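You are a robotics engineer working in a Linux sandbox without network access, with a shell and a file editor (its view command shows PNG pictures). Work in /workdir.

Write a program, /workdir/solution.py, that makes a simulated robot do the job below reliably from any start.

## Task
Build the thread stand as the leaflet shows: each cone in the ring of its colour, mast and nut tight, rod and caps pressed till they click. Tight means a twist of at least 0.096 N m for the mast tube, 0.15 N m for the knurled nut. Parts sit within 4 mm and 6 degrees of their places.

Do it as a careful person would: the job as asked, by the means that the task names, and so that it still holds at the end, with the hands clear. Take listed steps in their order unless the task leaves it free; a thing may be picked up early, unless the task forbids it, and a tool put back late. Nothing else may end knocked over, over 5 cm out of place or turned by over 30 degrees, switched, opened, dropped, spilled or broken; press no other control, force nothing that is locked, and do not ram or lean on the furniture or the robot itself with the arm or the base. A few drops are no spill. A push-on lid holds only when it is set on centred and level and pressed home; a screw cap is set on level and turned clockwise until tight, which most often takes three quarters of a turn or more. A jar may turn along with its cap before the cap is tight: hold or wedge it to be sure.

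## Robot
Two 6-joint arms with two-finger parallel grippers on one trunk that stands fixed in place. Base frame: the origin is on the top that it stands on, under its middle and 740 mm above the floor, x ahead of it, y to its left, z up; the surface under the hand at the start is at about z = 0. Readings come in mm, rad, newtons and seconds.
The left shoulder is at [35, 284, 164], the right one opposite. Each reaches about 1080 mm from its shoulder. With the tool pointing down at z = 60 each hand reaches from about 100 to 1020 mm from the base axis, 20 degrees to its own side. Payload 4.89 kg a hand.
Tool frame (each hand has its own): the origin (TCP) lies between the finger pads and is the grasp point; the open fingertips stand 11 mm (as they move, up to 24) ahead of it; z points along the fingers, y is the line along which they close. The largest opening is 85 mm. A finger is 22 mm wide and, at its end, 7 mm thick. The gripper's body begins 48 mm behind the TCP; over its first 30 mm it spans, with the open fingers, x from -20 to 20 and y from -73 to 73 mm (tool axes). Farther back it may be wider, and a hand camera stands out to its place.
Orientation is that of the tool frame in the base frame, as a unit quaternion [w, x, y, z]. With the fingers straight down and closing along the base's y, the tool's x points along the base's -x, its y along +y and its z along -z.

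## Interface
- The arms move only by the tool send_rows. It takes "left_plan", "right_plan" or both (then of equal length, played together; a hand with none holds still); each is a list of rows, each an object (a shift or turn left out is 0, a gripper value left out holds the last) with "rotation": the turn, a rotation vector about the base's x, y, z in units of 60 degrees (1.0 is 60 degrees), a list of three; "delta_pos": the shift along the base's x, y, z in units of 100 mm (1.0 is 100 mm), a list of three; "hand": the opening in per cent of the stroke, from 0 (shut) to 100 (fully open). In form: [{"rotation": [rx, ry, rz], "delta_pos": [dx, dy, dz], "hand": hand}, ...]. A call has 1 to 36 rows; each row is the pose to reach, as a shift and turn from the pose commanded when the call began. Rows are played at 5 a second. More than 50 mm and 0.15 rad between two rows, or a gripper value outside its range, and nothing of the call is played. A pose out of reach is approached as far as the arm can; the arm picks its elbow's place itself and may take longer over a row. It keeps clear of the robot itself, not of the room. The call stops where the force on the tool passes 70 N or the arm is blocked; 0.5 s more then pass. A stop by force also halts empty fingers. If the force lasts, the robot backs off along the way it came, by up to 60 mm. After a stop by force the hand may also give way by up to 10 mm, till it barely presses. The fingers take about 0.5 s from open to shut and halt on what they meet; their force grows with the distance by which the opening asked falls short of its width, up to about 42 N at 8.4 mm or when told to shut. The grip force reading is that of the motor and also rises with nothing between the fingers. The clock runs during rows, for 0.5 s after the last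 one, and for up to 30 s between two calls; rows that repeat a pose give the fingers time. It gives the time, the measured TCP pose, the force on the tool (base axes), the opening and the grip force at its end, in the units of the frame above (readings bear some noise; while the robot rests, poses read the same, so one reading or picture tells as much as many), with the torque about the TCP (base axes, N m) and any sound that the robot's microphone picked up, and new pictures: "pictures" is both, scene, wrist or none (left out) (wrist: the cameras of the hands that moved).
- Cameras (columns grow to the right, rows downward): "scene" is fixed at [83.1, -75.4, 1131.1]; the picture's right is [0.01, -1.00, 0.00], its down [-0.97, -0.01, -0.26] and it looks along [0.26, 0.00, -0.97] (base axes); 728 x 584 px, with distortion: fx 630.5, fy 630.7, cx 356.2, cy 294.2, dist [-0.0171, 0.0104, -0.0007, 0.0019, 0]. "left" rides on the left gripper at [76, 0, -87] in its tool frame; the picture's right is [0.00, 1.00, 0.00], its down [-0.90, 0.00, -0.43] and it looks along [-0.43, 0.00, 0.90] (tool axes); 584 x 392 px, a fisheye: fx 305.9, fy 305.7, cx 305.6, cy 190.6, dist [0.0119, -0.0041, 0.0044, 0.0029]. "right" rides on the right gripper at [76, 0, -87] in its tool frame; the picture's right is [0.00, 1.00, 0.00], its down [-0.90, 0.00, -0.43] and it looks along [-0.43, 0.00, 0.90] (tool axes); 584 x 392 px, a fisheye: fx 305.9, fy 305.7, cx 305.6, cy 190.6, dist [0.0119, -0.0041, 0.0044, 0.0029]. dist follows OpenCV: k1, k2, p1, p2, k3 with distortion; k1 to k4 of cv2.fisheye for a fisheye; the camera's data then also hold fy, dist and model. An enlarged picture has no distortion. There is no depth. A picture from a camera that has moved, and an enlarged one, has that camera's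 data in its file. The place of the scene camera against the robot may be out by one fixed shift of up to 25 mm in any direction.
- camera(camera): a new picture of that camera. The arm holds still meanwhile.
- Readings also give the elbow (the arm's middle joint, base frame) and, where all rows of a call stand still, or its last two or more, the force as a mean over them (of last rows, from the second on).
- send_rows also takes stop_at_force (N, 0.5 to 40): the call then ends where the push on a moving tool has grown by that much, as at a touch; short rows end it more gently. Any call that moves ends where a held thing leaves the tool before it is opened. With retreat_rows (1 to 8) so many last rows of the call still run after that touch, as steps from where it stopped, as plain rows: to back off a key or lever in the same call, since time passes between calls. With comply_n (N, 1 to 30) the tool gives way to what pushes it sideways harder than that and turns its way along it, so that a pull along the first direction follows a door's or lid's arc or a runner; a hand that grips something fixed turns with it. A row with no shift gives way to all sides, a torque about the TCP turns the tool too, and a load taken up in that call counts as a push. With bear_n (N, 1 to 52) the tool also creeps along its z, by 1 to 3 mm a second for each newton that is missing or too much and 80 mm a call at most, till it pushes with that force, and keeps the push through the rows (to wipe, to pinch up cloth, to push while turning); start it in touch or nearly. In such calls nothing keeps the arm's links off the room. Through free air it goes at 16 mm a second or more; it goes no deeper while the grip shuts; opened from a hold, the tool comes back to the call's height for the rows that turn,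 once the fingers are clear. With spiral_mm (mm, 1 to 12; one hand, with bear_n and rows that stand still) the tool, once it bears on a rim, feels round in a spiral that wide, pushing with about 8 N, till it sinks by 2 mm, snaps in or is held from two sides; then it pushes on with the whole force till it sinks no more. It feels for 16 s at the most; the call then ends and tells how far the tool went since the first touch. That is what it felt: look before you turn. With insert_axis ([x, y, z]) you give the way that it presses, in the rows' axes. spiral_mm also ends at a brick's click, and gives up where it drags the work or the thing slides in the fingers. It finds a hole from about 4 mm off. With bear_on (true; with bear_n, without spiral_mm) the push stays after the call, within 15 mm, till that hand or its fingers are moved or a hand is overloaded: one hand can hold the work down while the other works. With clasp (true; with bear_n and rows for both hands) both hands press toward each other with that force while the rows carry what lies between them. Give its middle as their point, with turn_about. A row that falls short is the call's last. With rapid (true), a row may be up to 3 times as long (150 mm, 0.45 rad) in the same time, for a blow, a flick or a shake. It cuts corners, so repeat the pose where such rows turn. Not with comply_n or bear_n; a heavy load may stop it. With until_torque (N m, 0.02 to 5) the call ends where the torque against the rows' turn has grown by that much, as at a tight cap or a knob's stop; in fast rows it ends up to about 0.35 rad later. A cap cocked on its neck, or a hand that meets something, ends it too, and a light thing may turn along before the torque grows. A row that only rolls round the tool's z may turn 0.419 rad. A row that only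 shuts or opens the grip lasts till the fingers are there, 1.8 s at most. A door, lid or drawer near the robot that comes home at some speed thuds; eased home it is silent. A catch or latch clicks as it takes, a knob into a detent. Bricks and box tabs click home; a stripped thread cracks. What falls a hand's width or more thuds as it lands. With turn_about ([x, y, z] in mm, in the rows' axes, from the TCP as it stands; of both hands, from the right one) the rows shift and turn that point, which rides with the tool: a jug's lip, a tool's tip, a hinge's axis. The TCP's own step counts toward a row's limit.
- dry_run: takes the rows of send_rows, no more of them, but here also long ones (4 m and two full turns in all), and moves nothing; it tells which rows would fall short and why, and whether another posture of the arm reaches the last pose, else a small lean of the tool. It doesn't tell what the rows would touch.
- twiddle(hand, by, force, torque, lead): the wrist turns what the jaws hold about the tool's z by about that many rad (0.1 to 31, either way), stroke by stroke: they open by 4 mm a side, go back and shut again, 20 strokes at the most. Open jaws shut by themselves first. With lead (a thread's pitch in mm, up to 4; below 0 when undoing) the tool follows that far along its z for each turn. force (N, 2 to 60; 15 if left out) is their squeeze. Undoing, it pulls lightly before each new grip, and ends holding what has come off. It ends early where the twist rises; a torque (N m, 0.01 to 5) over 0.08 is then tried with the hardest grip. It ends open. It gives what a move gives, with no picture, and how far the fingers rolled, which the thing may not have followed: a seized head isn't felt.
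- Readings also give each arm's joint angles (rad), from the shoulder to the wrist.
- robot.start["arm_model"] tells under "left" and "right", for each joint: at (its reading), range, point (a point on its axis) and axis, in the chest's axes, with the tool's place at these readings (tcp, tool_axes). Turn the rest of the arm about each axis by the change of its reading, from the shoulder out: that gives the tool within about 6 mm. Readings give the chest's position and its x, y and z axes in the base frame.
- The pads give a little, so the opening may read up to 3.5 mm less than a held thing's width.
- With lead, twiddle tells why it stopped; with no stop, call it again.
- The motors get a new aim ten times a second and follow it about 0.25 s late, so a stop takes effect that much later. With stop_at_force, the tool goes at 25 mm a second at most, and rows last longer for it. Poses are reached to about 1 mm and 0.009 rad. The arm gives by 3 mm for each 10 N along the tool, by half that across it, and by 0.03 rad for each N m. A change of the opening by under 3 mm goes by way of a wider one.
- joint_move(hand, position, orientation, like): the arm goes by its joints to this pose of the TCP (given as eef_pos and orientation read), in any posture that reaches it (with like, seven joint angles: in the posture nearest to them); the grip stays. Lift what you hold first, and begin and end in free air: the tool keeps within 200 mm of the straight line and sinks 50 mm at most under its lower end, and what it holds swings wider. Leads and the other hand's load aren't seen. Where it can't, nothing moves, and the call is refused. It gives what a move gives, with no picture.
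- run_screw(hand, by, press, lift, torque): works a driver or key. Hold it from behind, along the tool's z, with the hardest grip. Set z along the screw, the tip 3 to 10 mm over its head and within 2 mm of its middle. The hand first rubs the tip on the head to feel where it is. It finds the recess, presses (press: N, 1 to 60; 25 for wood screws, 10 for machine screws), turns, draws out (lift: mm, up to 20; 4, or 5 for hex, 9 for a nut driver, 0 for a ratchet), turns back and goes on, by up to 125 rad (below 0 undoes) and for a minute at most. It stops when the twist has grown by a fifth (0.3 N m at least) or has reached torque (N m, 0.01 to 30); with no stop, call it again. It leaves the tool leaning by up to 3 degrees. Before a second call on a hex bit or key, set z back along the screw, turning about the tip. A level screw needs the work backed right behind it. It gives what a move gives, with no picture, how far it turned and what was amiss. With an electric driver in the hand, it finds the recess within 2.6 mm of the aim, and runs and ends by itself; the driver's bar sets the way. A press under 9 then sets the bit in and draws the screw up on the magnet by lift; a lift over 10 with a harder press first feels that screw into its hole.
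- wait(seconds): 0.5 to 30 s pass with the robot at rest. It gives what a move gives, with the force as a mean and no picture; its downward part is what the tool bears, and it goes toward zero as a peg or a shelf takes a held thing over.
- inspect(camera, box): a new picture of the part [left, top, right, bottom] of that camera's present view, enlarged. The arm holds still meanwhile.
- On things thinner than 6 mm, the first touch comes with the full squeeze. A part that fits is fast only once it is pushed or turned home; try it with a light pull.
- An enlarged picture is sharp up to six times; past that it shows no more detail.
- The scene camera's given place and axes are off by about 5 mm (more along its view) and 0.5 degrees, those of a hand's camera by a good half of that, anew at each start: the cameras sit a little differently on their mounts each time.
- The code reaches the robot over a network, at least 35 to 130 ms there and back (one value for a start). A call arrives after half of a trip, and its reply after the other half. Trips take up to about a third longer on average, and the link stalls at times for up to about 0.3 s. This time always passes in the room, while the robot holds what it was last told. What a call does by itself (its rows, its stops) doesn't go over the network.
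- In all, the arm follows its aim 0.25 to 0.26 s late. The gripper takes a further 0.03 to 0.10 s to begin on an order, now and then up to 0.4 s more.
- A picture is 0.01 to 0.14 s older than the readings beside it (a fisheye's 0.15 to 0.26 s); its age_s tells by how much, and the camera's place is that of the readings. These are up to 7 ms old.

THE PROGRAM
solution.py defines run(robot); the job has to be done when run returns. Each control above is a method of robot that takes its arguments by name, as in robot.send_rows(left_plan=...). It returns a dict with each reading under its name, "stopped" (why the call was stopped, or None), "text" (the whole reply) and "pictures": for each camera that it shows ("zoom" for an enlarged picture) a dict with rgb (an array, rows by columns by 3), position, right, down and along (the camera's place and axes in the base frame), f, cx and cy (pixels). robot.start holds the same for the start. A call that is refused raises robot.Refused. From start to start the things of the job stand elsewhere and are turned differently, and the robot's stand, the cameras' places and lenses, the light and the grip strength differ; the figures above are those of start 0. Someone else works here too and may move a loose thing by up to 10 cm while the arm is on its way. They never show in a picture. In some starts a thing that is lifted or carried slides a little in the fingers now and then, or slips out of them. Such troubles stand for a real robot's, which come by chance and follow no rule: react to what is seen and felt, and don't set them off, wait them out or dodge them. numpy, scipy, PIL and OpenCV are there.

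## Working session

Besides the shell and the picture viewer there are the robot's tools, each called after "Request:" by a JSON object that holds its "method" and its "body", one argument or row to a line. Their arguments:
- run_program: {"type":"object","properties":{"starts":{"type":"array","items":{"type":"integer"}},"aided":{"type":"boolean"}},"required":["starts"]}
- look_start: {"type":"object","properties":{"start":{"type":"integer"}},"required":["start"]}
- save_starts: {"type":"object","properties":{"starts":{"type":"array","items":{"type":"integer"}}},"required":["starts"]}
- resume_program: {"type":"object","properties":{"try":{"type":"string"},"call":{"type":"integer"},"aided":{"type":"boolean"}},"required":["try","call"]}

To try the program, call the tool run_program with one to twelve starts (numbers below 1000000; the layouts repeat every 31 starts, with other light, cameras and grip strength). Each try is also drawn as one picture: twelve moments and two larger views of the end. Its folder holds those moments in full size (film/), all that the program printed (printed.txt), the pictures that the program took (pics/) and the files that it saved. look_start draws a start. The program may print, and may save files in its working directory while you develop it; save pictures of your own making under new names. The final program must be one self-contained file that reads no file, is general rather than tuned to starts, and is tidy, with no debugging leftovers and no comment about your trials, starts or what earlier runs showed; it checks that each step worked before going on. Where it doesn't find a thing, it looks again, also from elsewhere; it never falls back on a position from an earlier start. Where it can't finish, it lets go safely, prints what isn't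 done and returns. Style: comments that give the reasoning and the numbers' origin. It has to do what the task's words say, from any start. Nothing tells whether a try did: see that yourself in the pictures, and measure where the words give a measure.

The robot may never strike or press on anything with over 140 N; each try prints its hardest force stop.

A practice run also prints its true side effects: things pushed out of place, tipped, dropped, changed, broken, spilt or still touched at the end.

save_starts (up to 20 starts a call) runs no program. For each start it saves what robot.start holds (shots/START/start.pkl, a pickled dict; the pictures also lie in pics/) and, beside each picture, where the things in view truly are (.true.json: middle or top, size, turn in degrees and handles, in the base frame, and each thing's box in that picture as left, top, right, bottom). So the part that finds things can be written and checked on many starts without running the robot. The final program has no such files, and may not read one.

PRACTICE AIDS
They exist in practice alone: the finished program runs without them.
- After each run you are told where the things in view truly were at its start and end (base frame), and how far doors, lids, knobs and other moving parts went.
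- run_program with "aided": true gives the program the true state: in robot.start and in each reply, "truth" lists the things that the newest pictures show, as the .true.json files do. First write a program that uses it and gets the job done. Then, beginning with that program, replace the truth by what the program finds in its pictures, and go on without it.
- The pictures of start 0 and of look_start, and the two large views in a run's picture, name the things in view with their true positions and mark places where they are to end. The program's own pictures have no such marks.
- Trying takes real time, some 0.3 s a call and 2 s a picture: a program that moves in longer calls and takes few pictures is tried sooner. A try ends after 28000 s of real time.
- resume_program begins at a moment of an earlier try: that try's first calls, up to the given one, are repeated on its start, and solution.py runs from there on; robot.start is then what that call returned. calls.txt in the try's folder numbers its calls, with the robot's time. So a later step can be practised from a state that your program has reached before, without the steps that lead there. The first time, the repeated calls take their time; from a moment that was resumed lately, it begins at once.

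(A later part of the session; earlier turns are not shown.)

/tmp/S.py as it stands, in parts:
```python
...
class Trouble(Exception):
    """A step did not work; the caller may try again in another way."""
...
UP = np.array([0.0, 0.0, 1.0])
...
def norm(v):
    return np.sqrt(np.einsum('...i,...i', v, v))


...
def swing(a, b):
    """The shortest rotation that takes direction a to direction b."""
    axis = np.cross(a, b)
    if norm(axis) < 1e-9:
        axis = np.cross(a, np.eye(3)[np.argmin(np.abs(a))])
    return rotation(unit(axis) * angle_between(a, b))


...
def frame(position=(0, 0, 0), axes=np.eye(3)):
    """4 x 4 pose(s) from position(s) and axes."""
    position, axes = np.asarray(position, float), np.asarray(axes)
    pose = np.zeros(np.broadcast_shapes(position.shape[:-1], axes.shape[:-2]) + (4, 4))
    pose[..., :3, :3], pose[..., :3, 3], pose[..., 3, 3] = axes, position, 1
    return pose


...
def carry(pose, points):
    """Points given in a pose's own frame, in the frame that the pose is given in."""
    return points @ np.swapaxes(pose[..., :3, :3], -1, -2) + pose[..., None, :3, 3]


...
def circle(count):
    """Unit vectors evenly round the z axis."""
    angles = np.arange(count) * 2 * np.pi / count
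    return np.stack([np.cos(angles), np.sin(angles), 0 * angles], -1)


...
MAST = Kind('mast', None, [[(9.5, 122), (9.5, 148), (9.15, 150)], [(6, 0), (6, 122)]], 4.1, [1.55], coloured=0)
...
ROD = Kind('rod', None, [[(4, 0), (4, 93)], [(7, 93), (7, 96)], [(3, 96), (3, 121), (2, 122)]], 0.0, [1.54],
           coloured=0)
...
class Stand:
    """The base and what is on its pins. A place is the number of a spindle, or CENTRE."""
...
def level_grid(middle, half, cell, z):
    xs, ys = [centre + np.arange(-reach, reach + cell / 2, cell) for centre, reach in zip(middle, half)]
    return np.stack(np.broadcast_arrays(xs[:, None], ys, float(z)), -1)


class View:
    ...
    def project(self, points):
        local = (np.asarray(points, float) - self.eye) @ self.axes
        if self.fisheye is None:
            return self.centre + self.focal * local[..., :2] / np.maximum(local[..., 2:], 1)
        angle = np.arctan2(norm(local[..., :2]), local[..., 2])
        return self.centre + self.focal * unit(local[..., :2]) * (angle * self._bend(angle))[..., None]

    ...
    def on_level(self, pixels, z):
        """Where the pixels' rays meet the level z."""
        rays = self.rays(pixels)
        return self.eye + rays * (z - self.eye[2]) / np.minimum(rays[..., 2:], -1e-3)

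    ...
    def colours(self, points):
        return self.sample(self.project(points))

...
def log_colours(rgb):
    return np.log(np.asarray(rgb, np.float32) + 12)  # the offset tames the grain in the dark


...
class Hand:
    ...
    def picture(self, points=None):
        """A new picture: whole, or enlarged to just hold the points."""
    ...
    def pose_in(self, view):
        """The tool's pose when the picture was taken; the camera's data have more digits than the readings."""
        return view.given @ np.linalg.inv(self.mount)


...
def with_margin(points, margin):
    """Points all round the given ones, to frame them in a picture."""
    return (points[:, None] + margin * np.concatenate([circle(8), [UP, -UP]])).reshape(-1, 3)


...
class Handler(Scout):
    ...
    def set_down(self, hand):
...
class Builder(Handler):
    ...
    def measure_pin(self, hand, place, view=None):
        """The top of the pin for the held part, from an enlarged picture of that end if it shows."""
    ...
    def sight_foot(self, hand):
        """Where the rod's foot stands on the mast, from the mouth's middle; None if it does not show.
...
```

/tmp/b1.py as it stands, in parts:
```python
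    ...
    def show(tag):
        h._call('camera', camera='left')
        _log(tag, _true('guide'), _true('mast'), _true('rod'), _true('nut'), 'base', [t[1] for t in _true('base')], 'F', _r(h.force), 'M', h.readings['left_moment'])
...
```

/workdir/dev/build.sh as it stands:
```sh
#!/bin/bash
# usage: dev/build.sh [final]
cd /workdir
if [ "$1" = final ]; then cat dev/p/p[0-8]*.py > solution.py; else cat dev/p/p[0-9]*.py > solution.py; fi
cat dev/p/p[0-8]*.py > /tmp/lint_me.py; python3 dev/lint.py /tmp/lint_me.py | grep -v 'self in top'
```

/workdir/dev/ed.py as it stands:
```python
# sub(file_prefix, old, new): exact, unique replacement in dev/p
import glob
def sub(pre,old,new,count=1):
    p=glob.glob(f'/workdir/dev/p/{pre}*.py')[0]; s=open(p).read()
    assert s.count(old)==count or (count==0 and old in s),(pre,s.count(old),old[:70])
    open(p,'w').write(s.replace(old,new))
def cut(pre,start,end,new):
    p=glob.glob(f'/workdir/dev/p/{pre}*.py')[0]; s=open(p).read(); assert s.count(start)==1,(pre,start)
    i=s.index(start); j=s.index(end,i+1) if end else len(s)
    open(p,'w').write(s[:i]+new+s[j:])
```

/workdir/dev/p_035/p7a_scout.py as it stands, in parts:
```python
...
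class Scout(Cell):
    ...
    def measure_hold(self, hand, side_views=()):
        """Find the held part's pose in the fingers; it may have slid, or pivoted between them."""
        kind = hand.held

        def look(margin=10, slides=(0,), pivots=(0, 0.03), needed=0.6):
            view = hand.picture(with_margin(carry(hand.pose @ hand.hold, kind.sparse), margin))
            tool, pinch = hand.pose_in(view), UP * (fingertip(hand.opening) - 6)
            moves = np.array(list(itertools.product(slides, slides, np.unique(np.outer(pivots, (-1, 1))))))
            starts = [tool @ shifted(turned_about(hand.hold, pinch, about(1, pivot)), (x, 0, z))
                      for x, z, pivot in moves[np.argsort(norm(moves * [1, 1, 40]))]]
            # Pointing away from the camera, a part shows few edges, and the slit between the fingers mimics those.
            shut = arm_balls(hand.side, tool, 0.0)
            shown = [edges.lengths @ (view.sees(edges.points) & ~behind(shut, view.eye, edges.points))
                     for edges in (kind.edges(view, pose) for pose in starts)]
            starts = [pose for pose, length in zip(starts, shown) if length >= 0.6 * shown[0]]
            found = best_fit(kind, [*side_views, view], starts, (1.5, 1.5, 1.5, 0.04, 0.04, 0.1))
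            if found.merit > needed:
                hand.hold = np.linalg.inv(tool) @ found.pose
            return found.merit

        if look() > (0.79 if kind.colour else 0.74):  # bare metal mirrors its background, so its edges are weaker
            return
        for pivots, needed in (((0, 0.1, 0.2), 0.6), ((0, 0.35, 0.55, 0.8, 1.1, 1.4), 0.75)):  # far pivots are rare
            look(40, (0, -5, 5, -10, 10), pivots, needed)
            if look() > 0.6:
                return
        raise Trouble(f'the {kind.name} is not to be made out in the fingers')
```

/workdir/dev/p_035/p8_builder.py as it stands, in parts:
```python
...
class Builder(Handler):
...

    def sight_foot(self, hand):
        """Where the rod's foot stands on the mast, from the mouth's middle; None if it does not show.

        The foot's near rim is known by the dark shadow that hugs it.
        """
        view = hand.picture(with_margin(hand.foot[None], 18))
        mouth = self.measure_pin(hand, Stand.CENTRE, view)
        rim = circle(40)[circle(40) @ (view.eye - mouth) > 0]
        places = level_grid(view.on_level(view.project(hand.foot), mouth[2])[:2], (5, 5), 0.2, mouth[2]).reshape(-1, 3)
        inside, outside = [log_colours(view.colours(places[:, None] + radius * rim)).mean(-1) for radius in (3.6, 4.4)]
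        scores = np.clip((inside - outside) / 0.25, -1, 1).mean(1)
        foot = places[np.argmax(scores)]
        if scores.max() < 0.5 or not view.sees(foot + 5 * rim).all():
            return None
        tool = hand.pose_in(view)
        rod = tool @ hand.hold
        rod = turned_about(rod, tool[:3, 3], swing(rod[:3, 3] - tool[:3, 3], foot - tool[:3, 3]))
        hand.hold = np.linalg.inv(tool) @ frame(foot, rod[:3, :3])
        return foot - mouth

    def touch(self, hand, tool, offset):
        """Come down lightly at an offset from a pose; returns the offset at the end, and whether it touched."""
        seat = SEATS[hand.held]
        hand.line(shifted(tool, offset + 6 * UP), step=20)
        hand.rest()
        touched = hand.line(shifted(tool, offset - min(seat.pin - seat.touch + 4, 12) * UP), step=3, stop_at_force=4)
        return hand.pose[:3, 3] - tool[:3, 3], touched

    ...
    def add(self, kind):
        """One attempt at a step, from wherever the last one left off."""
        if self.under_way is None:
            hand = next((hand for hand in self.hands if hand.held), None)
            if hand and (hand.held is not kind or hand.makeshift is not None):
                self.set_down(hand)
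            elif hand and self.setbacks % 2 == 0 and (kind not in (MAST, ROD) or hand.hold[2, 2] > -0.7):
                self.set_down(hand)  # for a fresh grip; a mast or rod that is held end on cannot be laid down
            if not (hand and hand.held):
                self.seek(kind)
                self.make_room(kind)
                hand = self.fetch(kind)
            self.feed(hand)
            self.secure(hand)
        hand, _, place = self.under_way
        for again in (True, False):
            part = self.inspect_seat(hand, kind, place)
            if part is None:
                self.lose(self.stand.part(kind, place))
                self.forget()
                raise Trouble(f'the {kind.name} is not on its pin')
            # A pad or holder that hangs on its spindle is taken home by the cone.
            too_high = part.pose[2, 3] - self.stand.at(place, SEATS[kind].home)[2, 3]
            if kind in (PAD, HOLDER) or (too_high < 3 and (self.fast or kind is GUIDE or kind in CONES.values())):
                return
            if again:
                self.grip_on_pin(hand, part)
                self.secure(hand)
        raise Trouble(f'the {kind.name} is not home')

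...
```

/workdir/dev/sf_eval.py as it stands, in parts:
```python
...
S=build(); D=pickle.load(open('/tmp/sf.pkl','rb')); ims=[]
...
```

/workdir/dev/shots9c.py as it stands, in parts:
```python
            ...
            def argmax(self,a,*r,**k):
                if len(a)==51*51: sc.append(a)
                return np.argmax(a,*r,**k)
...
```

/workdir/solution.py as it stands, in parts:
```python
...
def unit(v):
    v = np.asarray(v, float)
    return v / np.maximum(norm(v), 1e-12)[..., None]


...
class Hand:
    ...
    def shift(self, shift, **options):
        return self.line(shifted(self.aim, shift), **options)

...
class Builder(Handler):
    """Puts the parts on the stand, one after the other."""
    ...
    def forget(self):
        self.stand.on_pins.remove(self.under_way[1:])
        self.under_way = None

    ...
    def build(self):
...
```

View /tmp/m.png

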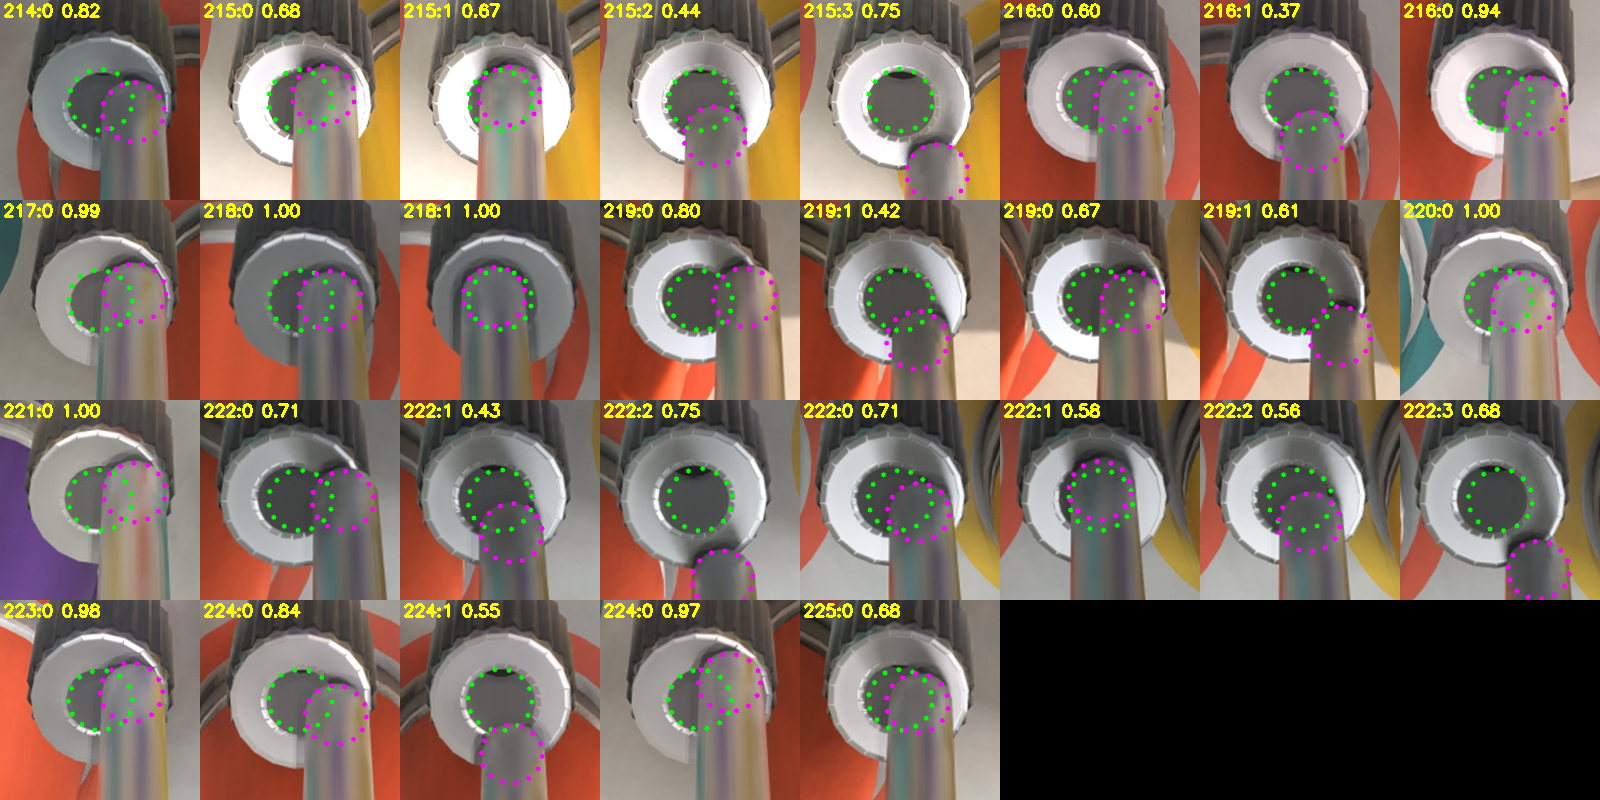

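```bash
cd /workdir; export OMP_NUM_THREADS=1 OPENBLAS_NUM_THREADS=1
python3 - <<'E'
import sys; sys.path.insert(0,'dev')
from ed import *
cut('p8','    def sight_foot','    def touch','''    def sight_foot(self, hand):
        """Where the rod's foot stands on the mast, from the mouth's middle; None if it does not show."""
        view = hand.picture(with_margin(hand.foot[None], 18))
        mouth, tool = self.measure_pin(hand, Stand.CENTRE, view), hand.pose_in(view)
        foot = find_foot(view, mouth, hand.foot, tool[:3, 1])
        if foot is None:
            return None
        # Between the fingers the rod can only have pivoted or slid; what is seen across them is the cameras' error.
        before, now = hand.hold[:3, 3], carry(np.linalg.inv(tool), foot)[0]
        now[1] = before[1]
        hand.hold = frame(now, swing(before, now) @ hand.hold[:3, :3])
        return foot - mouth

''')
E
sed -n '/def sight_foot/,/def peck/p' dev/p/p8*; grep -n "^def \|^class " dev/p/p4* dev/p/p3b*; grep -n "def swing" -A8 dev/p/p0*;  grep -n "def level_grid" -A8 dev/p/*; tail -30 dev/p/p4*; sed -n '/^def best_fit/,$p' dev/p/p3b*
```

```text
    def sight_foot(self, hand):
        """Where the rod's foot stands on the mast, from the mouth's middle; None if it does not show."""
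        view = hand.picture(with_margin(hand.foot[None], 18))
        mouth, tool = self.measure_pin(hand, Stand.CENTRE, view), hand.pose_in(view)
        foot = find_foot(view, mouth, hand.foot, tool[:3, 1])
        if foot is None:
            return None
        # Between the fingers the rod can only have pivoted or slid; what is seen across them is the cameras' error.
        before, now = hand.hold[:3, 3], carry(np.linalg.inv(tool), foot)[0]
        now[1] = before[1]
        hand.hold = frame(now, swing(before, now) @ hand.hold[:3, :3])
        return foot - mouth

    def touch(self, hand, tool, offset):
        """Come down lightly at an offset from a pose; returns the offset at the end, and whether it touched."""
        seat = SEATS[hand.held]
        hand.line(shifted(tool, offset + 6 * UP), step=20)
        hand.rest()
        touched = hand.line(shifted(tool, offset - min(seat.pin - seat.touch + 4, 12) * UP), step=3, stop_at_force=4)
        return hand.pose[:3, 3] - tool[:3, 3], touched

    def peck(self, hand, tool, tries):
dev/p/p4_find.py:3:def find_bench(views):
dev/p/p4_find.py:24:def spots(view, kind):
dev/p/p4_find.py:37:def sweep(shape, view, seeds, reach):
dev/p/p4_find.py:67:def fit_base(views, pose, solids, reach, calibrate=None):
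dev/p/p4_find.py:77:def ring_colours(view, pose):
dev/p/p4_find.py:85:def loose_doubt(kind, pose, bench):
dev/p/p4_find.py:93:def close_fit(kind, views, pose, prior, doubt, solids=()):
dev/p/p4_find.py:103:def wedged_poses(mouth):
dev/p/p4_find.py:110:def bedded(part, solids, eye):
dev/p/p4_find.py:124:def has_colour(kind, view, pose):
dev/p/p4_find.py:142:def find_kind(kind, view, bench, solids, fallen=False, last_seen=None):
dev/p/p4_find.py:241:def distinct(parts):
dev/p/p4_find.py:251:def best_fit(kind, views, starts, doubt, solids=(), good=0.88):
dev/p/p3b_fit.py:9:def log_colours(rgb):
dev/p/p3b_fit.py:13:def likeness(rgb, colour):
dev/p/p3b_fit.py:20:def colour_name(rgb):
dev/p/p3b_fit.py:35:def edge_peaks(view, edges, reach, colour=None):
dev/p/p3b_fit.py:57:def fit(shape, views, pose, reaches, prior, doubt, colour=None, calibrate=None, solids=()):
dev/p/p3b_fit.py:103:def hidden_by(solids, eye, points):
dev/p/p3b_fit.py:111:def support(shape, view, pose, solids=()):
dev/p/p3b_fit.py:124:def outline_match(kind, view, pose):
59:def swing(a, b):
60-    """The shortest rotation that takes direction a to direction b."""
61-    axis = np.cross(a, b)
62-    if norm(axis) < 1e-9:
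63-        axis = np.cross(a, np.eye(3)[np.argmin(np.abs(a))])
64-    return rotation(unit(axis) * angle_between(a, b))
65-
66-
67-def wrap(angle, period=2 * np.pi):
dev/p/p3a_view.py:3:def level_grid(middle, half, cell, z):
dev/p/p3a_view.py-4-    xs, ys = [centre + np.arange(-reach, reach + cell / 2, cell) for centre, reach in zip(middle, half)]
dev/p/p3a_view.py-5-    return np.stack(np.broadcast_arrays(xs[:, None], ys, float(z)), -1)
dev/p/p3a_view.py-6-
dev/p/p3a_view.py-7-
dev/p/p3a_view.py-8-class View:
dev/p/p3a_view.py-9-    """One picture of a hand camera, with the camera's place and what the arms hide."""
dev/p/p3a_view.py-10-
dev/p/p3a_view.py-11-    def __init__(self, picture, correction, balls):
                    judge(pose, pose)
    return found


def distinct(parts):
    """Of parts that claim the same place, keep the best."""
    kept = []
    for part in sorted(parts, key=lambda part: -part.merit):
        if all(norm(part.middle - other.middle) > 0.7 * (part.kind.radius + other.kind.radius)
               and other.distance(part.middle) > 0 for other in kept):
            kept.append(part)
    return kept


def best_fit(kind, views, starts, doubt, solids=(), good=0.88):
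    """Fit from one start after the other until the views bear the result out well."""
    best = Part(kind, starts[0], 0.0)
    for start in starts:
        # A cone's windings offer many false edges, so its coloured outline is sought first.
        pose = fit(kind, views, start, (7, 4) * (kind in CONES.values()), start, doubt, kind.colour, solids=solids)
        pose = close_fit(kind, views, pose, start, doubt, solids)
        supports = [support(kind, view, pose, solids)[0] for view in views]
        merit = (min(supports) + np.mean(supports)) / 2
        if merit > best.merit + 0.02:
            best = Part(kind, pose, merit)
        if best.merit > good:
            break
    return best
```

```bash
cd /workdir; export OMP_NUM_THREADS=1 OPENBLAS_NUM_THREADS=1
python3 - <<'E'
import sys; sys.path.insert(0,'dev')
from ed import *
sub('p4','def distinct(parts):','''def find_foot(view, mouth, expected, across):
    """Where the rod's foot stands on the mast's top, or None; it may be farther off along the fingers than across.

    Its near rim (radius 4) is known by the dark shadow that hugs it. The mast's own
    outer edge (radius 9.15) goes from bright to dark as well, so it is left out.
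    """
    rim = circle(40)[circle(40) @ (view.eye - mouth) > 0]
    shifts = level_grid((0, 0), (5, 2.4), 0.2, 0).reshape(-1, 3) @ [np.cross(across, UP), across * [1, 1, 0], UP]
    places = view.on_level(view.project(expected), mouth[2]) + shifts
    inside, outside = [log_colours(view.colours(places[:, None] + radius * rim)).mean(-1) for radius in (3.6, 4.4)]
    counts = norm(places[:, None] + 4.4 * rim - mouth) < 8
    scores = (np.clip((inside - outside) / 0.25, -1, 1) * counts).sum(1) / np.maximum(counts.sum(1), 12)
    foot = places[np.argmax(scores)]
    return foot if scores.max() > max(0.35, scores[norm(places - foot) > 1.5].max() + 0.2) else None


def distinct(parts):''')
sub('p7a','''        raise Trouble(f'the {kind.name} is not to be made out in the fingers')
''','''        # A mast or rod that is held end on cannot be gripped afresh, so in the end the light touches have to tell.
        if self.setbacks < 2 or not hand.holds_end_on:
            raise Trouble(f'the {kind.name} is not to be made out in the fingers')
''')
sub('p8','''            elif hand and self.setbacks % 2 == 0 and (kind not in (MAST, ROD) or hand.hold[2, 2] > -0.7):
                self.set_down(hand)  # for a fresh grip; a mast or rod that is held end on cannot be laid down
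''','''            elif hand and self.setbacks % 2 == 0 and not hand.holds_end_on:
                self.set_down(hand)  # for a fresh grip
''')
E
grep -n "@property" -A4 dev/p/p5* | head -70; grep -n "def set_down" -A48 dev/p/p7b*
```

```text
27:    @property
28-    def pose(self):
29-        w, x, y, z = self.readings[self.name + '_orientation']
30-        return frame(self.readings[self.name + '_eef_pos'], Rotation.from_quat([x, y, z, w]).as_matrix())
31-
32:    @property
33-    def joints(self):
34-        return np.delete(self.readings[self.name + '_joint angles'], 2)  # the third reading is a dummy
35-
36:    @property
37-    def opening(self):
38-        return float(np.clip(self.readings[self.name + '_grip_width'], 0, WIDEST))
39-
40:    @property
41-    def force(self):
42-        return np.array(self.readings[self.name + '_ft_force'], float)
43-
44:    @property
45-    def load(self):
46-        return self.held and np.pad(carry(self.hold, self.held.sparse), ((0, 0), (0, 1)))
47-
48:    @property
49-    def foot(self):
50-        """Where the held part's foot is."""
51-        return (self.pose @ self.hold)[:3, 3]
52-
267:    def set_down(self, hand):
268-        kind = hand.held
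269-        if hand.makeshift is None:
270-            with contextlib.suppress(Trouble):  # the last measure will do: the part is lowered to a light touch
271-                self.measure_hold(hand)
272-        if not hand.held:
273-            raise Trouble(f'the {kind.name} slipped out of the fingers')
274-        spots = self.free_spots(Part(kind, hand.pose @ hand.hold))
275-        resting = self.replan(self.plan_resting, hand, spots, self.obstacles())
276-        if resting is None:
277-            raise Trouble(f'there is no room to set the {kind.name} down')
278-        self.travel(hand, shifted(resting.pose, (OVER_ALL + 10) * UP))
279-        if hand.approach(shifted(resting.pose, -UP), 5) and hand.pose[2, 3] > resting.pose[2, 3] + 5:
280-            raise Trouble(f'the {kind.name} met something on its way down')
281-        part = Part(kind, hand.pose @ hand.hold, 0.7)
282-        self.let_go(hand)
283-        self.parts.append(part)
284-
285-    def set_aside(self, part):
286-        """Move a part to a free spot; False if no hand can get at it."""
287-        grasp = not part.in_block and self.plan_any(part, False)
288-        if grasp:
289-            self.take(grasp.hand, part, False)
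290-            self.set_down(grasp.hand)
291-        return bool(grasp)
292-
293-    def fetch(self, kind):
294-        """Return a hand that holds a part of the kind ready for its pin, setting it down in between if need be."""
295-        for _ in range(5):
296-            self.seek(kind)
297-            part = self.choose(kind)
298-            grasp = self.plan_any(part, True)
299-            if grasp is None:
300-                # The hand widens upward, so a tall neighbour hinders it from farther off.
301-                neighbours = sorted(self.parts, key=lambda other: other.distance(part.points))[1:4]
302-                if not any(self.set_aside(other) for other in neighbours
303-                           if other.distance(part.points) < 30 + 0.6 * other.kind.height):
304-                    self.lose(part)  # to be found afresh, in case it was seen wrongly
305-                    raise Trouble(f'no hand can get at the {kind.name}')
306-            elif self.take(grasp.hand, part, True):
307-                return grasp.hand
308-            else:
309-                self.set_down(grasp.hand)
310-        raise Trouble(f'the {kind.name} does not come to lie so that it can be fitted')
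311-
312-
```

```bash
cd /workdir; export OMP_NUM_THREADS=1 OPENBLAS_NUM_THREADS=1
python3 - <<'E'
import sys; sys.path.insert(0,'dev')
from ed import *
sub('p5','''    @property
    def foot(self):''','''    @property
    def holds_end_on(self):
        """Whether a mast or rod hangs straight from the fingers; it cannot be laid down like that."""
        return self.held in (MAST, ROD) and self.hold[2, 2] < -0.7

    @property
    def foot(self):''')
E
grep -n "self.setbacks *[,=]" dev/p/* | head -3
cat > /tmp/f2.py <<'E'
def f(v,mouth,foot):
    x=S.unit((v.eye-foot)*[1,1,0]); y=np.cross(S.UP,x); r=S.find_foot(v,mouth,foot,y)
    rng=np.random.default_rng(0); bad=none=0
    for _ in range(30):
        q=S.find_foot(v,mouth+rng.normal(0,.8,3)*[1,1,0],foot+rng.normal(0,1,3)*[1,1,0],y)
        none+=q is None; bad+=q is not None and r is not None and S.norm(q-r)>1.2
    print(o['name'],None if r is None else (np.array([x,y])@(r-foot)).round(1),none,bad,end=' | ')
    return (mouth if r is None else r),0
E
python3 dev/sf_eval.py /tmp/f2.py
cat > dev/x11.py <<'E'


def _run(robot):
    b = Builder(robot)
    b.to_do = [MAST, ROD]
    Builder.make_room = lambda *a: None
    feed = Builder.feed
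    left = [1]

    def fed(b, h):
        while h.held is ROD and left[0]:
            left[0] -= 1
            feed(b, h)
            h.shift(50 * UP, step=10)
            b.forget()
        return feed(b, h)
    Builder.feed = fed
    Builder.align_guide = lambda b, h: None
    b.build()
E
dev/build.sh; cat dev/x11.py >> solution.py; python3 -m pyflakes solution.py 2>/dev/null | head
```

```text
dev/p/p6_cell.py:28:        self.setbacks = 0  # failed attempts at the present step
dev/p/p6_cell.py:38:        return self.random.uniform(0, 12 * self.setbacks, count)
214:0 [ 0.  -0.4] 0 0 | 215:0 [0.6 1.2] 2 0 | 215:1 [0.  0.8] 1 0 | 215:2 [1.  0.8] 7 0 | 215:3 [1.  0.8] 1 0 | 216:0 [-0. -0.] 2 0 | 216:1 [-0.  -0.4] 3 0 | 216:0 [-0.2 -1. ] 0 0 | 217:0 [ 1.  -0.2] 0 0 | 218:0 [0.2 0.4] 0 0 | 218:1 [1.2 1. ] 0 0 | 219:0 [-0.6 -1.4] 0 0 | 219:1 None 15 0 | 219:0 [-1.2 -0.4] 2 0 | 219:1 [ 1.4 -1.2] 0 0 | 220:0 [0.4 0.8] 0 0 | 221:0 [1. 1.] 0 0 | 222:0 [2.2 0.2] 0 0 | 222:1 [3. 2.] 12 0 | 222:2 [2.8 0.2] 3 0 | 222:0 [2.6 1.2] 3 0 | 222:1 [4.4 0.4] 1 0 | 222:2 [4.2 0.6] 1 0 | 222:3 [3.4 1.6] 6 1 | 223:0 [ 0.2 -0.2] 0 0 | 224:0 [ 0.  -0.6] 1 0 | 224:1 [ 0.2 -0.8] 1 0 | 224:0 [ 0.8 -0.2] 0 0 | 225:0 [1.6 1.2] 1 0 | long lines: []
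```

Request:
{"method": "run_program", "body": {
  "starts": [215,216,219,222,224,200,126,185],
  "aided": true
}}

```text
start 215: the program ran to its end; ended at 358 s after 199 calls; force stops 0; side effects: none; picture: runs/036_start215/film.png
truly, at the start (base frame, mm): thread stand base middle [331.0, 38.0, 71.0], turned -93.0 degrees; felt pad middle [186.0, 407.0, 14.0], turned 130.0 degrees; cone holder middle [481.0, -455.0, 19.0], turned -120.0 degrees; thread cone middle [600.0, 321.0, 50.0], turned 173.0 degrees; felt pad middle [160.0, 134.0, 6.0], turned 96.0 degrees; cone holder middle [225.0, -179.0, 27.0], turned 152.0 degrees; thread cone middle [415.0, 320.0, 58.0], turned 90.0 degrees; felt pad middle [403.0, 416.0, 14.0], turned -124.0 degrees; cone holder middle [64.0, -218.0, 19.0], turned 179.0 degrees; thread cone middle [257.0, 196.0, 58.0], turned -73.0 degrees; felt pad middle [211.0, 289.0, 14.0], turned 7.0 degrees; cone holder middle [210.0, -404.0, 27.0], turned 54.0 degrees; thread cone middle [115.0, 240.0, 50.0], turned -84.0 degrees; thread guide middle [397.0, -188.0, 16.0], turned 90.0 degrees; spool cap middle [296.0, -163.0, 17.0], turned 1.0 degrees; spool cap middle [372.0, -315.0, 17.0], turned 2.0 degrees
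truly, at the end (base frame, mm): thread stand base middle [331.0, 38.0, 71.0], turned -93.0 degrees; felt pad middle [186.0, 407.0, 14.0], turned 131.0 degrees; cone holder middle [481.0, -455.0, 19.0], turned -120.0 degrees; thread cone middle [600.0, 321.0, 50.0], turned 173.0 degrees; felt pad middle [160.0, 134.0, 6.0], turned 96.0 degrees; cone holder middle [225.0, -179.0, 27.0], turned 152.0 degrees; thread cone middle [415.0, 320.0, 58.0], turned 90.0 degrees; felt pad middle [403.0, 416.0, 14.0], turned -124.0 degrees; cone holder middle [64.0, -218.0, 19.0], turned 179.0 degrees; thread cone middle [257.0, 196.0, 58.0], turned -72.0 degrees; felt pad middle [211.0, 289.0, 14.0], turned 7.0 degrees; cone holder middle [210.0, -404.0, 27.0], turned 54.0 degrees; thread cone middle [144.0, 236.0, 50.0], turned -90.0 degrees; thread guide middle [397.0, -188.0, 16.0], turned 90.0 degrees; spool cap middle [296.0, -163.0, 17.0], turned 1.0 degrees; spool cap middle [372.0, -315.0, 17.0], turned 2.0 degrees

start 216: the program ran to its end; ended at 372 s after 198 calls; force stops 0; side effects: none; picture: runs/036_start216/film.png
truly, at the start (base frame, mm): thread stand base middle [367.0, 142.0, 71.0], turned -97.0 degrees; felt pad middle [602.0, 525.0, 6.0], turned -172.0 degrees; cone holder middle [90.0, -166.0, 19.0], turned 11.0 degrees; thread cone middle [501.0, 446.0, 58.0], turned -14.0 degrees; felt pad middle [196.0, 129.0, 6.0], turned 141.0 degrees; cone holder middle [305.0, -25.0, 27.0], turned 160.0 degrees; thread cone middle [182.0, 606.0, 50.0], turned 32.0 degrees; felt pad middle [280.0, 578.0, 11.0], turned 174.0 degrees; cone holder middle [629.0, -117.0, 19.0], turned 99.0 degrees; thread cone middle [262.0, 381.0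, 58.0], turned -14.0 degrees; felt pad middle [381.0, 378.0, 14.0], turned -45.0 degrees; cone holder middle [166.0, -284.0, 19.0], turned 107.0 degrees; thread cone middle [404.0, 522.0, 58.0], turned 169.0 degrees; thread guide middle [454.0, -43.0, 16.0], turned 7.0 degrees; spool cap middle [175.0, -13.0, 9.0], turned -74.0 degrees; spool cap middle [278.0, -199.0, 17.0], turned 137.0 degrees
truly, at the end (base frame, mm): thread stand base middle [367.0, 142.0, 71.0], turned -97.0 degrees; felt pad middle [602.0, 525.0, 6.0], turned -172.0 degrees; cone holder middle [90.0, -166.0, 19.0], turned 11.0 degrees; thread cone middle [501.0, 446.0, 58.0], turned -14.0 degrees; felt pad middle [196.0, 129.0, 6.0], turned 141.0 degrees; cone holder middle [305.0, -25.0, 27.0], turned 160.0 degrees; thread cone middle [182.0, 606.0, 50.0], turned 32.0 degrees; felt pad middle [280.0, 578.0, 11.0], turned 174.0 degrees; cone holder middle [629.0, -117.0, 19.0], turned 99.0 degrees; thread cone middle [262.0, 381.0, 58.0], turned -14.0 degrees; felt pad middle [381.0, 378.0, 14.0], turned -45.0 degrees; cone holder middle [166.0, -284.0, 19.0], turned 107.0 degrees; thread cone middle [404.0, 522.0, 58.0], turned 169.0 degrees; thread guide middle [454.0, -43.0, 16.0], turned 7.0 degrees; spool cap middle [175.0, -13.0, 9.0], turned -74.0 degrees; spool cap middle [278.0, -199.0, 17.0], turned 137.0 degrees

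start 219: the program ran to its end; ended at 501 s after 282 calls; force stops 0; side effects: none; picture: runs/036_start219/film.png
truly, at the start (base frame, mm): thread stand base middle [402.0, 148.0, 71.0], turned -80.0 degrees; felt pad middle [343.0, 326.0, 14.0], turned 168.0 degrees; cone holder middle [612.0, -202.0, 19.0], turned -126.0 degrees; thread cone middle [345.0, 421.0, 58.0], turned -68.0 degrees; felt pad middle [215.0, 168.0, 6.0], turned -173.0 degrees; cone holder middle [278.0, -200.0, 27.0], turned -45.0 degrees; thread cone middle [551.0, 524.0, 50.0], turned -135.0 degrees; felt pad middle [194.0, 328.0, 14.0], turned -79.0 degrees; cone holder middle [395.0, -179.0, 27.0], turned -150.0 degrees; thread cone middle [312.0, 511.0, 58.0], turned -25.0 degrees; felt pad middle [454.0, 329.0, 14.0], turned -12.0 degrees; cone holder middle [262.0, -6.0, 25.0], turned -148.0 degrees; thread cone middle [228.0, 244.0, 54.0], turned 87.0 degrees; thread guide middle [447.0, -41.0, 16.0], turned -10.0 degrees; spool cap middle [276.0, -285.0, 17.0], turned -143.0 degrees; spool cap middle [336.0, -49.0, 17.0], turned -171.0 degrees
truly, at the end (base frame, mm): thread stand base middle [401.0, 148.0, 71.0], turned -80.0 degrees; felt pad middle [343.0, 326.0, 14.0], turned 168.0 degrees; cone holder middle [612.0, -202.0, 19.0], turned -126.0 degrees; thread cone middle [345.0, 421.0, 58.0], turned -68.0 degrees; felt pad middle [215.0, 168.0, 6.0], turned -173.0 degrees; cone holder middle [278.0, -200.0, 27.0], turned -45.0 degrees; thread cone middle [551.0, 524.0, 50.0], turned -135.0 degrees; felt pad middle [194.0, 328.0, 14.0], turned -79.0 degrees; cone holder middle [395.0, -179.0, 27.0], turned -150.0 degrees; thread cone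 middle [312.0, 511.0, 58.0], turned -25.0 degrees; felt pad middle [454.0, 329.0, 14.0], turned -12.0 degrees; cone holder middle [262.0, -6.0, 25.0], turned -148.0 degrees; thread cone middle [228.0, 244.0, 54.0], turned 87.0 degrees; thread guide middle [447.0, -41.0, 16.0], turned -10.0 degrees; spool cap middle [276.0, -285.0, 17.0], turned -143.0 degrees; spool cap middle [336.0, -49.0, 17.0], turned -171.0 degrees

start 222: the program ran to its end; ended at 363 s after 198 calls; force stops 0; side effects: none; picture: runs/036_start222/film.png
truly, at the start (base frame, mm): thread stand base middle [393.0, 58.0, 71.0], turned -83.0 degrees; felt pad middle [275.0, 242.0, 14.0], turned 14.0 degrees; cone holder middle [333.0, -434.0, 19.0], turned 124.0 degrees; thread cone middle [400.0, 328.0, 58.0], turned 96.0 degrees; felt pad middle [161.0, 259.0, 6.0], turned -52.0 degrees; cone holder middle [223.0, -267.0, 27.0], turned -110.0 degrees; thread cone middle [465.0, 144.0, 39.0], turned -16.0 degrees; felt pad middle [213.0, 510.0, 12.0], turned 150.0 degrees; cone holder middle [604.0, -210.0, 19.0], turned 87.0 degrees; thread cone middle [591.0, 441.0, 50.0], turned -87.0 degrees; felt pad middle [231.0, 366.0, 14.0], turned -87.0 degrees; cone holder middle [570.0, -330.0, 19.0], turned -177.0 degrees; thread cone middle [357.0, 470.0, 58.0], turned 92.0 degrees; thread guide middle [447.0, -138.0, 16.0], turned 90.0 degrees; spool cap middle [209.0, 3.0, 9.0], turned -84.0 degrees; spool cap middle [427.0, -431.0, 9.0], turned 170.0 degrees
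truly, at the end (base frame, mm): thread stand base middle [393.0, 58.0, 71.0], turned -83.0 degrees; felt pad middle [275.0, 242.0, 14.0], turned 14.0 degrees; cone holder middle [333.0, -434.0, 19.0], turned 124.0 degrees; thread cone middle [400.0, 328.0, 58.0], turned 96.0 degrees; felt pad middle [161.0, 259.0, 6.0], turned -52.0 degrees; cone holder middle [223.0, -267.0, 27.0], turned -110.0 degrees; thread cone middle [464.0, 144.0, 39.0], turned -16.0 degrees; felt pad middle [213.0, 510.0, 12.0], turned 150.0 degrees; cone holder middle [604.0, -210.0, 19.0], turned 87.0 degrees; thread cone middle [591.0, 441.0, 50.0], turned -87.0 degrees; felt pad middle [231.0, 366.0, 14.0], turned -87.0 degrees; cone holder middle [570.0, -330.0, 19.0], turned -177.0 degrees; thread cone middle [357.0, 470.0, 58.0], turned 92.0 degrees; thread guide middle [447.0, -138.0, 16.0], turned 90.0 degrees; spool cap middle [209.0, 3.0, 9.0], turned -84.0 degrees; spool cap middle [427.0, -431.0, 9.0], turned 170.0 degrees

start 224: the program ran to its end; ended at 382 s after 207 calls; force stops 0; side effects: none; picture: runs/036_start224/film.png
truly, at the start (base frame, mm): thread stand base middle [335.0, -14.0, 71.0], turned -92.0 degrees; felt pad middle [32.0, 284.0, 6.0], turned 12.0 degrees; cone holder middle [219.0, -170.0, 27.0], turned 100.0 degrees; thread cone middle [490.0, 276.0, 54.0], turned 135.0 degrees; felt pad middle [347.0, 236.0, 14.0], turned -11.0 degrees; cone holder middle [253.0, -292.0, 27.0], turned -163.0 degrees; thread cone middle [232.0, 458.0, 50.0], turned 57.0 degrees; felt pad middle [153.0, 271.0, 10.0], turned -85.0 degrees; thread cone middle [380.0, 338.0, 58.0], turned -151.0 degrees; felt pad middle [371.0, 133.0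, 14.0], turned 101.0 degrees; cone holder middle [295.0, -193.0, 27.0], turned 88.0 degrees; thread cone middle [177.0, 28.0, 50.0], turned 26.0 degrees; thread guide middle [399.0, -248.0, 16.0], turned 78.0 degrees; spool cap middle [162.0, -265.0, 14.0], turned 71.0 degrees; spool cap middle [328.0, -537.0, 9.0], turned -161.0 degrees; spool cap middle [232.0, -403.0, 17.0], turned 71.0 degrees
truly, at the end (base frame, mm): thread stand base middle [335.0, -14.0, 71.0], turned -92.0 degrees; felt pad middle [32.0, 284.0, 6.0], turned 12.0 degrees; cone holder middle [219.0, -170.0, 27.0], turned 100.0 degrees; thread cone middle [490.0, 276.0, 54.0], turned 135.0 degrees; felt pad middle [347.0, 236.0, 14.0], turned -11.0 degrees; cone holder middle [253.0, -292.0, 27.0], turned -163.0 degrees; thread cone middle [232.0, 458.0, 50.0], turned 57.0 degrees; felt pad middle [153.0, 271.0, 10.0], turned -85.0 degrees; cone holder middle [49.0, -297.0, 19.0], turned -129.0 degrees; thread cone middle [380.0, 338.0, 58.0], turned -151.0 degrees; felt pad middle [371.0, 133.0, 14.0], turned 101.0 degrees; cone holder middle [295.0, -193.0, 27.0], turned 88.0 degrees; thread cone middle [177.0, 28.0, 50.0], turned 26.0 degrees; thread guide middle [399.0, -248.0, 16.0], turned 78.0 degrees; spool cap middle [161.0, -265.0, 14.0], turned 71.0 degrees; spool cap middle [328.0, -537.0, 9.0], turned -161.0 degrees

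start 200: the program ran to its end; ended at 352 s after 193 calls; force stops 0; side effects: none; picture: runs/036_start200/film.png
truly, at the start (base frame, mm): thread stand base middle [374.0, 118.0, 71.0], turned -93.0 degrees; felt pad middle [367.0, 300.0, 14.0], turned -128.0 degrees; cone holder middle [229.0, 192.0, 19.0], turned 118.0 degrees; thread cone middle [349.0, 392.0, 58.0], turned -14.0 degrees; felt pad middle [208.0, 434.0, 11.0], turned -31.0 degrees; cone holder middle [609.0, -177.0, 19.0], turned -162.0 degrees; thread cone middle [618.0, 515.0, 50.0], turned -30.0 degrees; felt pad middle [174.0, 564.0, 6.0], turned -60.0 degrees; cone holder middle [334.0, -379.0, 19.0], turned 74.0 degrees; thread cone middle [384.0, 555.0, 58.0], turned -2.0 degrees; felt pad middle [265.0, 263.0, 12.0], turned 4.0 degrees; cone holder middle [235.0, -189.0, 27.0], turned 170.0 degrees; thread cone middle [539.0, 443.0, 54.0], turned 95.0 degrees; thread guide middle [447.0, -88.0, 16.0], turned 90.0 degrees; spool cap middle [134.0, -276.0, 9.0], turned -71.0 degrees; spool cap middle [98.0, -181.0, 9.0], turned 68.0 degrees
truly, at the end (base frame, mm): thread stand base middle [373.0, 118.0, 71.0], turned -93.0 degrees; felt pad middle [367.0, 300.0, 14.0], turned -128.0 degrees; cone holder middle [229.0, 192.0, 19.0], turned 118.0 degrees; thread cone middle [349.0, 392.0, 58.0], turned -14.0 degrees; felt pad middle [208.0, 434.0, 11.0], turned -31.0 degrees; cone holder middle [609.0, -177.0, 19.0], turned -162.0 degrees; thread cone middle [618.0, 515.0, 50.0], turned -30.0 degrees; felt pad middle [174.0, 564.0, 6.0], turned -60.0 degrees; cone holder middle [334.0, -379.0, 19.0], turned 74.0 degrees; thread cone middle [384.0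, 555.0, 58.0], turned -2.0 degrees; felt pad middle [265.0, 263.0, 12.0], turned 4.0 degrees; cone holder middle [235.0, -189.0, 27.0], turned 170.0 degrees; thread cone middle [539.0, 443.0, 54.0], turned 95.0 degrees; thread guide middle [447.0, -88.0, 16.0], turned 90.0 degrees; spool cap middle [134.0, -276.0, 9.0], turned -71.0 degrees; spool cap middle [98.0, -181.0, 9.0], turned 68.0 degrees

start 126: the program ran to its end; ended at 673 s after 210 calls; force stops 0; side effects: none; picture: runs/036_start126/film.png
truly, at the start (base frame, mm): thread stand base middle [402.0, 148.0, 71.0], turned -80.0 degrees; felt pad middle [343.0, 326.0, 14.0], turned 168.0 degrees; cone holder middle [612.0, -202.0, 19.0], turned -126.0 degrees; thread cone middle [345.0, 421.0, 58.0], turned -68.0 degrees; felt pad middle [215.0, 168.0, 6.0], turned -173.0 degrees; cone holder middle [278.0, -200.0, 27.0], turned -45.0 degrees; thread cone middle [551.0, 524.0, 50.0], turned -135.0 degrees; felt pad middle [194.0, 328.0, 14.0], turned -79.0 degrees; cone holder middle [395.0, -179.0, 27.0], turned -150.0 degrees; thread cone middle [312.0, 511.0, 58.0], turned -25.0 degrees; felt pad middle [454.0, 329.0, 14.0], turned -12.0 degrees; cone holder middle [262.0, -6.0, 25.0], turned -148.0 degrees; thread cone middle [228.0, 244.0, 54.0], turned 87.0 degrees; thread guide middle [447.0, -41.0, 16.0], turned -10.0 degrees; spool cap middle [276.0, -285.0, 17.0], turned -143.0 degrees; spool cap middle [336.0, -49.0, 17.0], turned -171.0 degrees
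truly, at the end (base frame, mm): thread stand base middle [401.0, 148.0, 71.0], turned -80.0 degrees; felt pad middle [343.0, 326.0, 14.0], turned 168.0 degrees; cone holder middle [612.0, -202.0, 19.0], turned -126.0 degrees; thread cone middle [345.0, 421.0, 58.0], turned -68.0 degrees; felt pad middle [215.0, 168.0, 6.0], turned -173.0 degrees; cone holder middle [278.0, -200.0, 27.0], turned -45.0 degrees; thread cone middle [551.0, 524.0, 50.0], turned -135.0 degrees; felt pad middle [194.0, 328.0, 14.0], turned -79.0 degrees; cone holder middle [395.0, -179.0, 27.0], turned -150.0 degrees; thread cone middle [312.0, 511.0, 58.0], turned -25.0 degrees; felt pad middle [454.0, 329.0, 14.0], turned -12.0 degrees; cone holder middle [262.0, -6.0, 25.0], turned -148.0 degrees; thread cone middle [228.0, 244.0, 54.0], turned 87.0 degrees; thread guide middle [447.0, -41.0, 16.0], turned -10.0 degrees; spool cap middle [276.0, -285.0, 17.0], turned -143.0 degrees; spool cap middle [336.0, -49.0, 17.0], turned -171.0 degrees

start 185: the program ran to its end; ended at 373 s after 194 calls; force stops 0; side effects: none; picture: runs/036_start185/film.png
truly, at the start (base frame, mm): thread stand base middle [367.0, 142.0, 71.0], turned -97.0 degrees; felt pad middle [602.0, 525.0, 6.0], turned -172.0 degrees; cone holder middle [90.0, -166.0, 19.0], turned 11.0 degrees; thread cone middle [501.0, 446.0, 58.0], turned -14.0 degrees; felt pad middle [196.0, 129.0, 6.0], turned 141.0 degrees; cone holder middle [305.0, -25.0, 27.0], turned 160.0 degrees; thread cone middle [182.0, 606.0, 50.0], turned 32.0 degrees; felt pad middle [280.0, 578.0, 11.0], turned 174.0 degrees; cone holder middle [629.0, -117.0, 19.0], turned 99.0 degrees; thread cone middle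 [262.0, 381.0, 58.0], turned -14.0 degrees; felt pad middle [381.0, 378.0, 14.0], turned -45.0 degrees; cone holder middle [166.0, -284.0, 19.0], turned 107.0 degrees; thread cone middle [404.0, 522.0, 58.0], turned 169.0 degrees; thread guide middle [454.0, -43.0, 16.0], turned 7.0 degrees; spool cap middle [175.0, -13.0, 9.0], turned -74.0 degrees; spool cap middle [278.0, -199.0, 17.0], turned 137.0 degrees
truly, at the end (base frame, mm): thread stand base middle [368.0, 141.0, 71.0], turned -97.0 degrees; felt pad middle [602.0, 525.0, 6.0], turned -172.0 degrees; cone holder middle [90.0, -166.0, 19.0], turned 11.0 degrees; thread cone middle [501.0, 446.0, 58.0], turned -14.0 degrees; felt pad middle [196.0, 129.0, 6.0], turned 141.0 degrees; cone holder middle [305.0, -25.0, 27.0], turned 160.0 degrees; thread cone middle [182.0, 606.0, 50.0], turned 32.0 degrees; felt pad middle [280.0, 578.0, 11.0], turned 174.0 degrees; cone holder middle [629.0, -117.0, 19.0], turned 99.0 degrees; thread cone middle [262.0, 381.0, 58.0], turned -14.0 degrees; felt pad middle [381.0, 378.0, 14.0], turned -45.0 degrees; cone holder middle [166.0, -284.0, 19.0], turned 107.0 degrees; thread cone middle [404.0, 522.0, 58.0], turned 169.0 degrees; thread guide middle [454.0, -43.0, 16.0], turned 7.0 degrees; spool cap middle [175.0, -13.0, 9.0], turned -74.0 degrees; spool cap middle [278.0, -199.0, 17.0], turned 137.0 degrees
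```

```bash
cd /workdir; for s in 215 216 219 222 224 200 126 185; do echo == $s; grep -E "sight_foot|peck rod|setback|is in place|CRASH|END" runs/036_start$s/out.txt | cut -c1-100; done
```

```text
== 215
mast is in place
[168 329s] sight_foot [0.7, 4.9, 0.0] foot[0.1, 0.2, 121.3] 
[172 334s] peck rod True foot-top[-0.3, 1.0, -14.3] 
[186 345s] sight_foot [-0.2, 4.9, 0.0] foot[-0.9, 0.2, 121.3] 
[190 349s] peck rod True foot-top[0.0, -0.9, -12.3] 
rod is in place
[199 358s] END wall 540 cpu 42
== 216
mast is in place
[166 339s] sight_foot [-1.3, 4.7, -0.0] foot[-0.8, -0.1, 125.2] 
[170 344s] peck rod True foot-top[-0.7, -0.8, -11.0] 
[185 357s] sight_foot [-0.4, 5.3, -0.0] foot[-0.4, -0.1, 125.1] 
[189 362s] peck rod True foot-top[0.1, 0.5, -11.7] 
rod is in place
[198 372s] END wall 561 cpu 39
== 219
mast is in place
[251 472s] sight_foot [-0.4, 4.5, -0.0] foot[-1.3, 0.4, 125.5] 
[255 476s] peck rod True foot-top[0.2, 0.4, -12.1] 
[268 486s] sight_foot [-0.3, 5.0, -0.0] foot[-1.9, 0.5, 125.7] 
[272 491s] peck rod True foot-top[0.0, -0.4, -11.9] 
rod is in place
[282 501s] END wall 719 cpu 81
== 222
mast is in place
[168 334s] sight_foot [-0.6, 3.8, 0.0] foot[2.2, 0.2, 123.7] 
[172 339s] peck rod True foot-top[0.1, -0.0, -12.5] 
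[185 349s] sight_foot [0.9, 4.8, -0.0] foot[2.5, 0.2, 123.2] 
[189 354s] peck rod True foot-top[0.3, 1.2, -11.9] 
rod is in place
[198 362s] END wall 513 cpu 39
== 224
mast is in place
[175 351s] sight_foot [-0.3, 5.0, 0.0] foot[0.2, 1.1, 122.4] 
[179 356s] peck rod True foot-top[0.4, -0.2, -12.7] 
[194 368s] sight_foot [-0.9, 5.0, 0.1] foot[0.2, 1.0, 122.3] 
[198 373s] peck rod True foot-top[-0.2, -0.5, -12.4] 
rod is in place
[207 382s] END wall 550 cpu 42
== 200
mast is in place
[163 323s] sight_foot [0.2, 5.4, 0.0] foot[0.7, -1.0, 123.6] 
[167 327s] peck rod True foot-top[1.4, -0.2, -12.7] 
[180 338s] sight_foot [-0.3, 4.0, -0.0] foot[1.1, -0.7, 123.7] 
[184 342s] peck rod True foot-top[0.7, 0.4, -12.1] 
rod is in place
[193 352s] END wall 527 cpu 37
== 126
mast is in place
setback: the rod slipped out of the fingers
setback: no hand can get at the rod
setback: no hand can get at the rod
setback: no hand can get at the rod
setback: no hand can get at the rod
setback: no hand can get at the rod
setback: no hand can get at the rod
setback: no hand can get at the rod
setback: no hand can get at the rod
setback: no hand can get at the rod
setback: no hand can get at the rod
setback: no hand can get at the rod
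[210 673s] CRASH Traceback (most recent call last):
[210 673s] END wall 1172 cpu 408
== 185
mast is in place
[164 343s] sight_foot [2.0, 3.2, -0.1] foot[3.4, -1.2, 120.3] 
[168 348s] peck rod True foot-top[0.8, 2.0, -14.2] 
[181 359s] sight_foot [0.1, 4.3, -0.0] foot[2.2, -1.3, 120.2] 
[185 364s] peck rod True foot-top[-0.6, 0.3, -13.1] 
rod is in place
[194 373s] END wall 541 cpu 39
```

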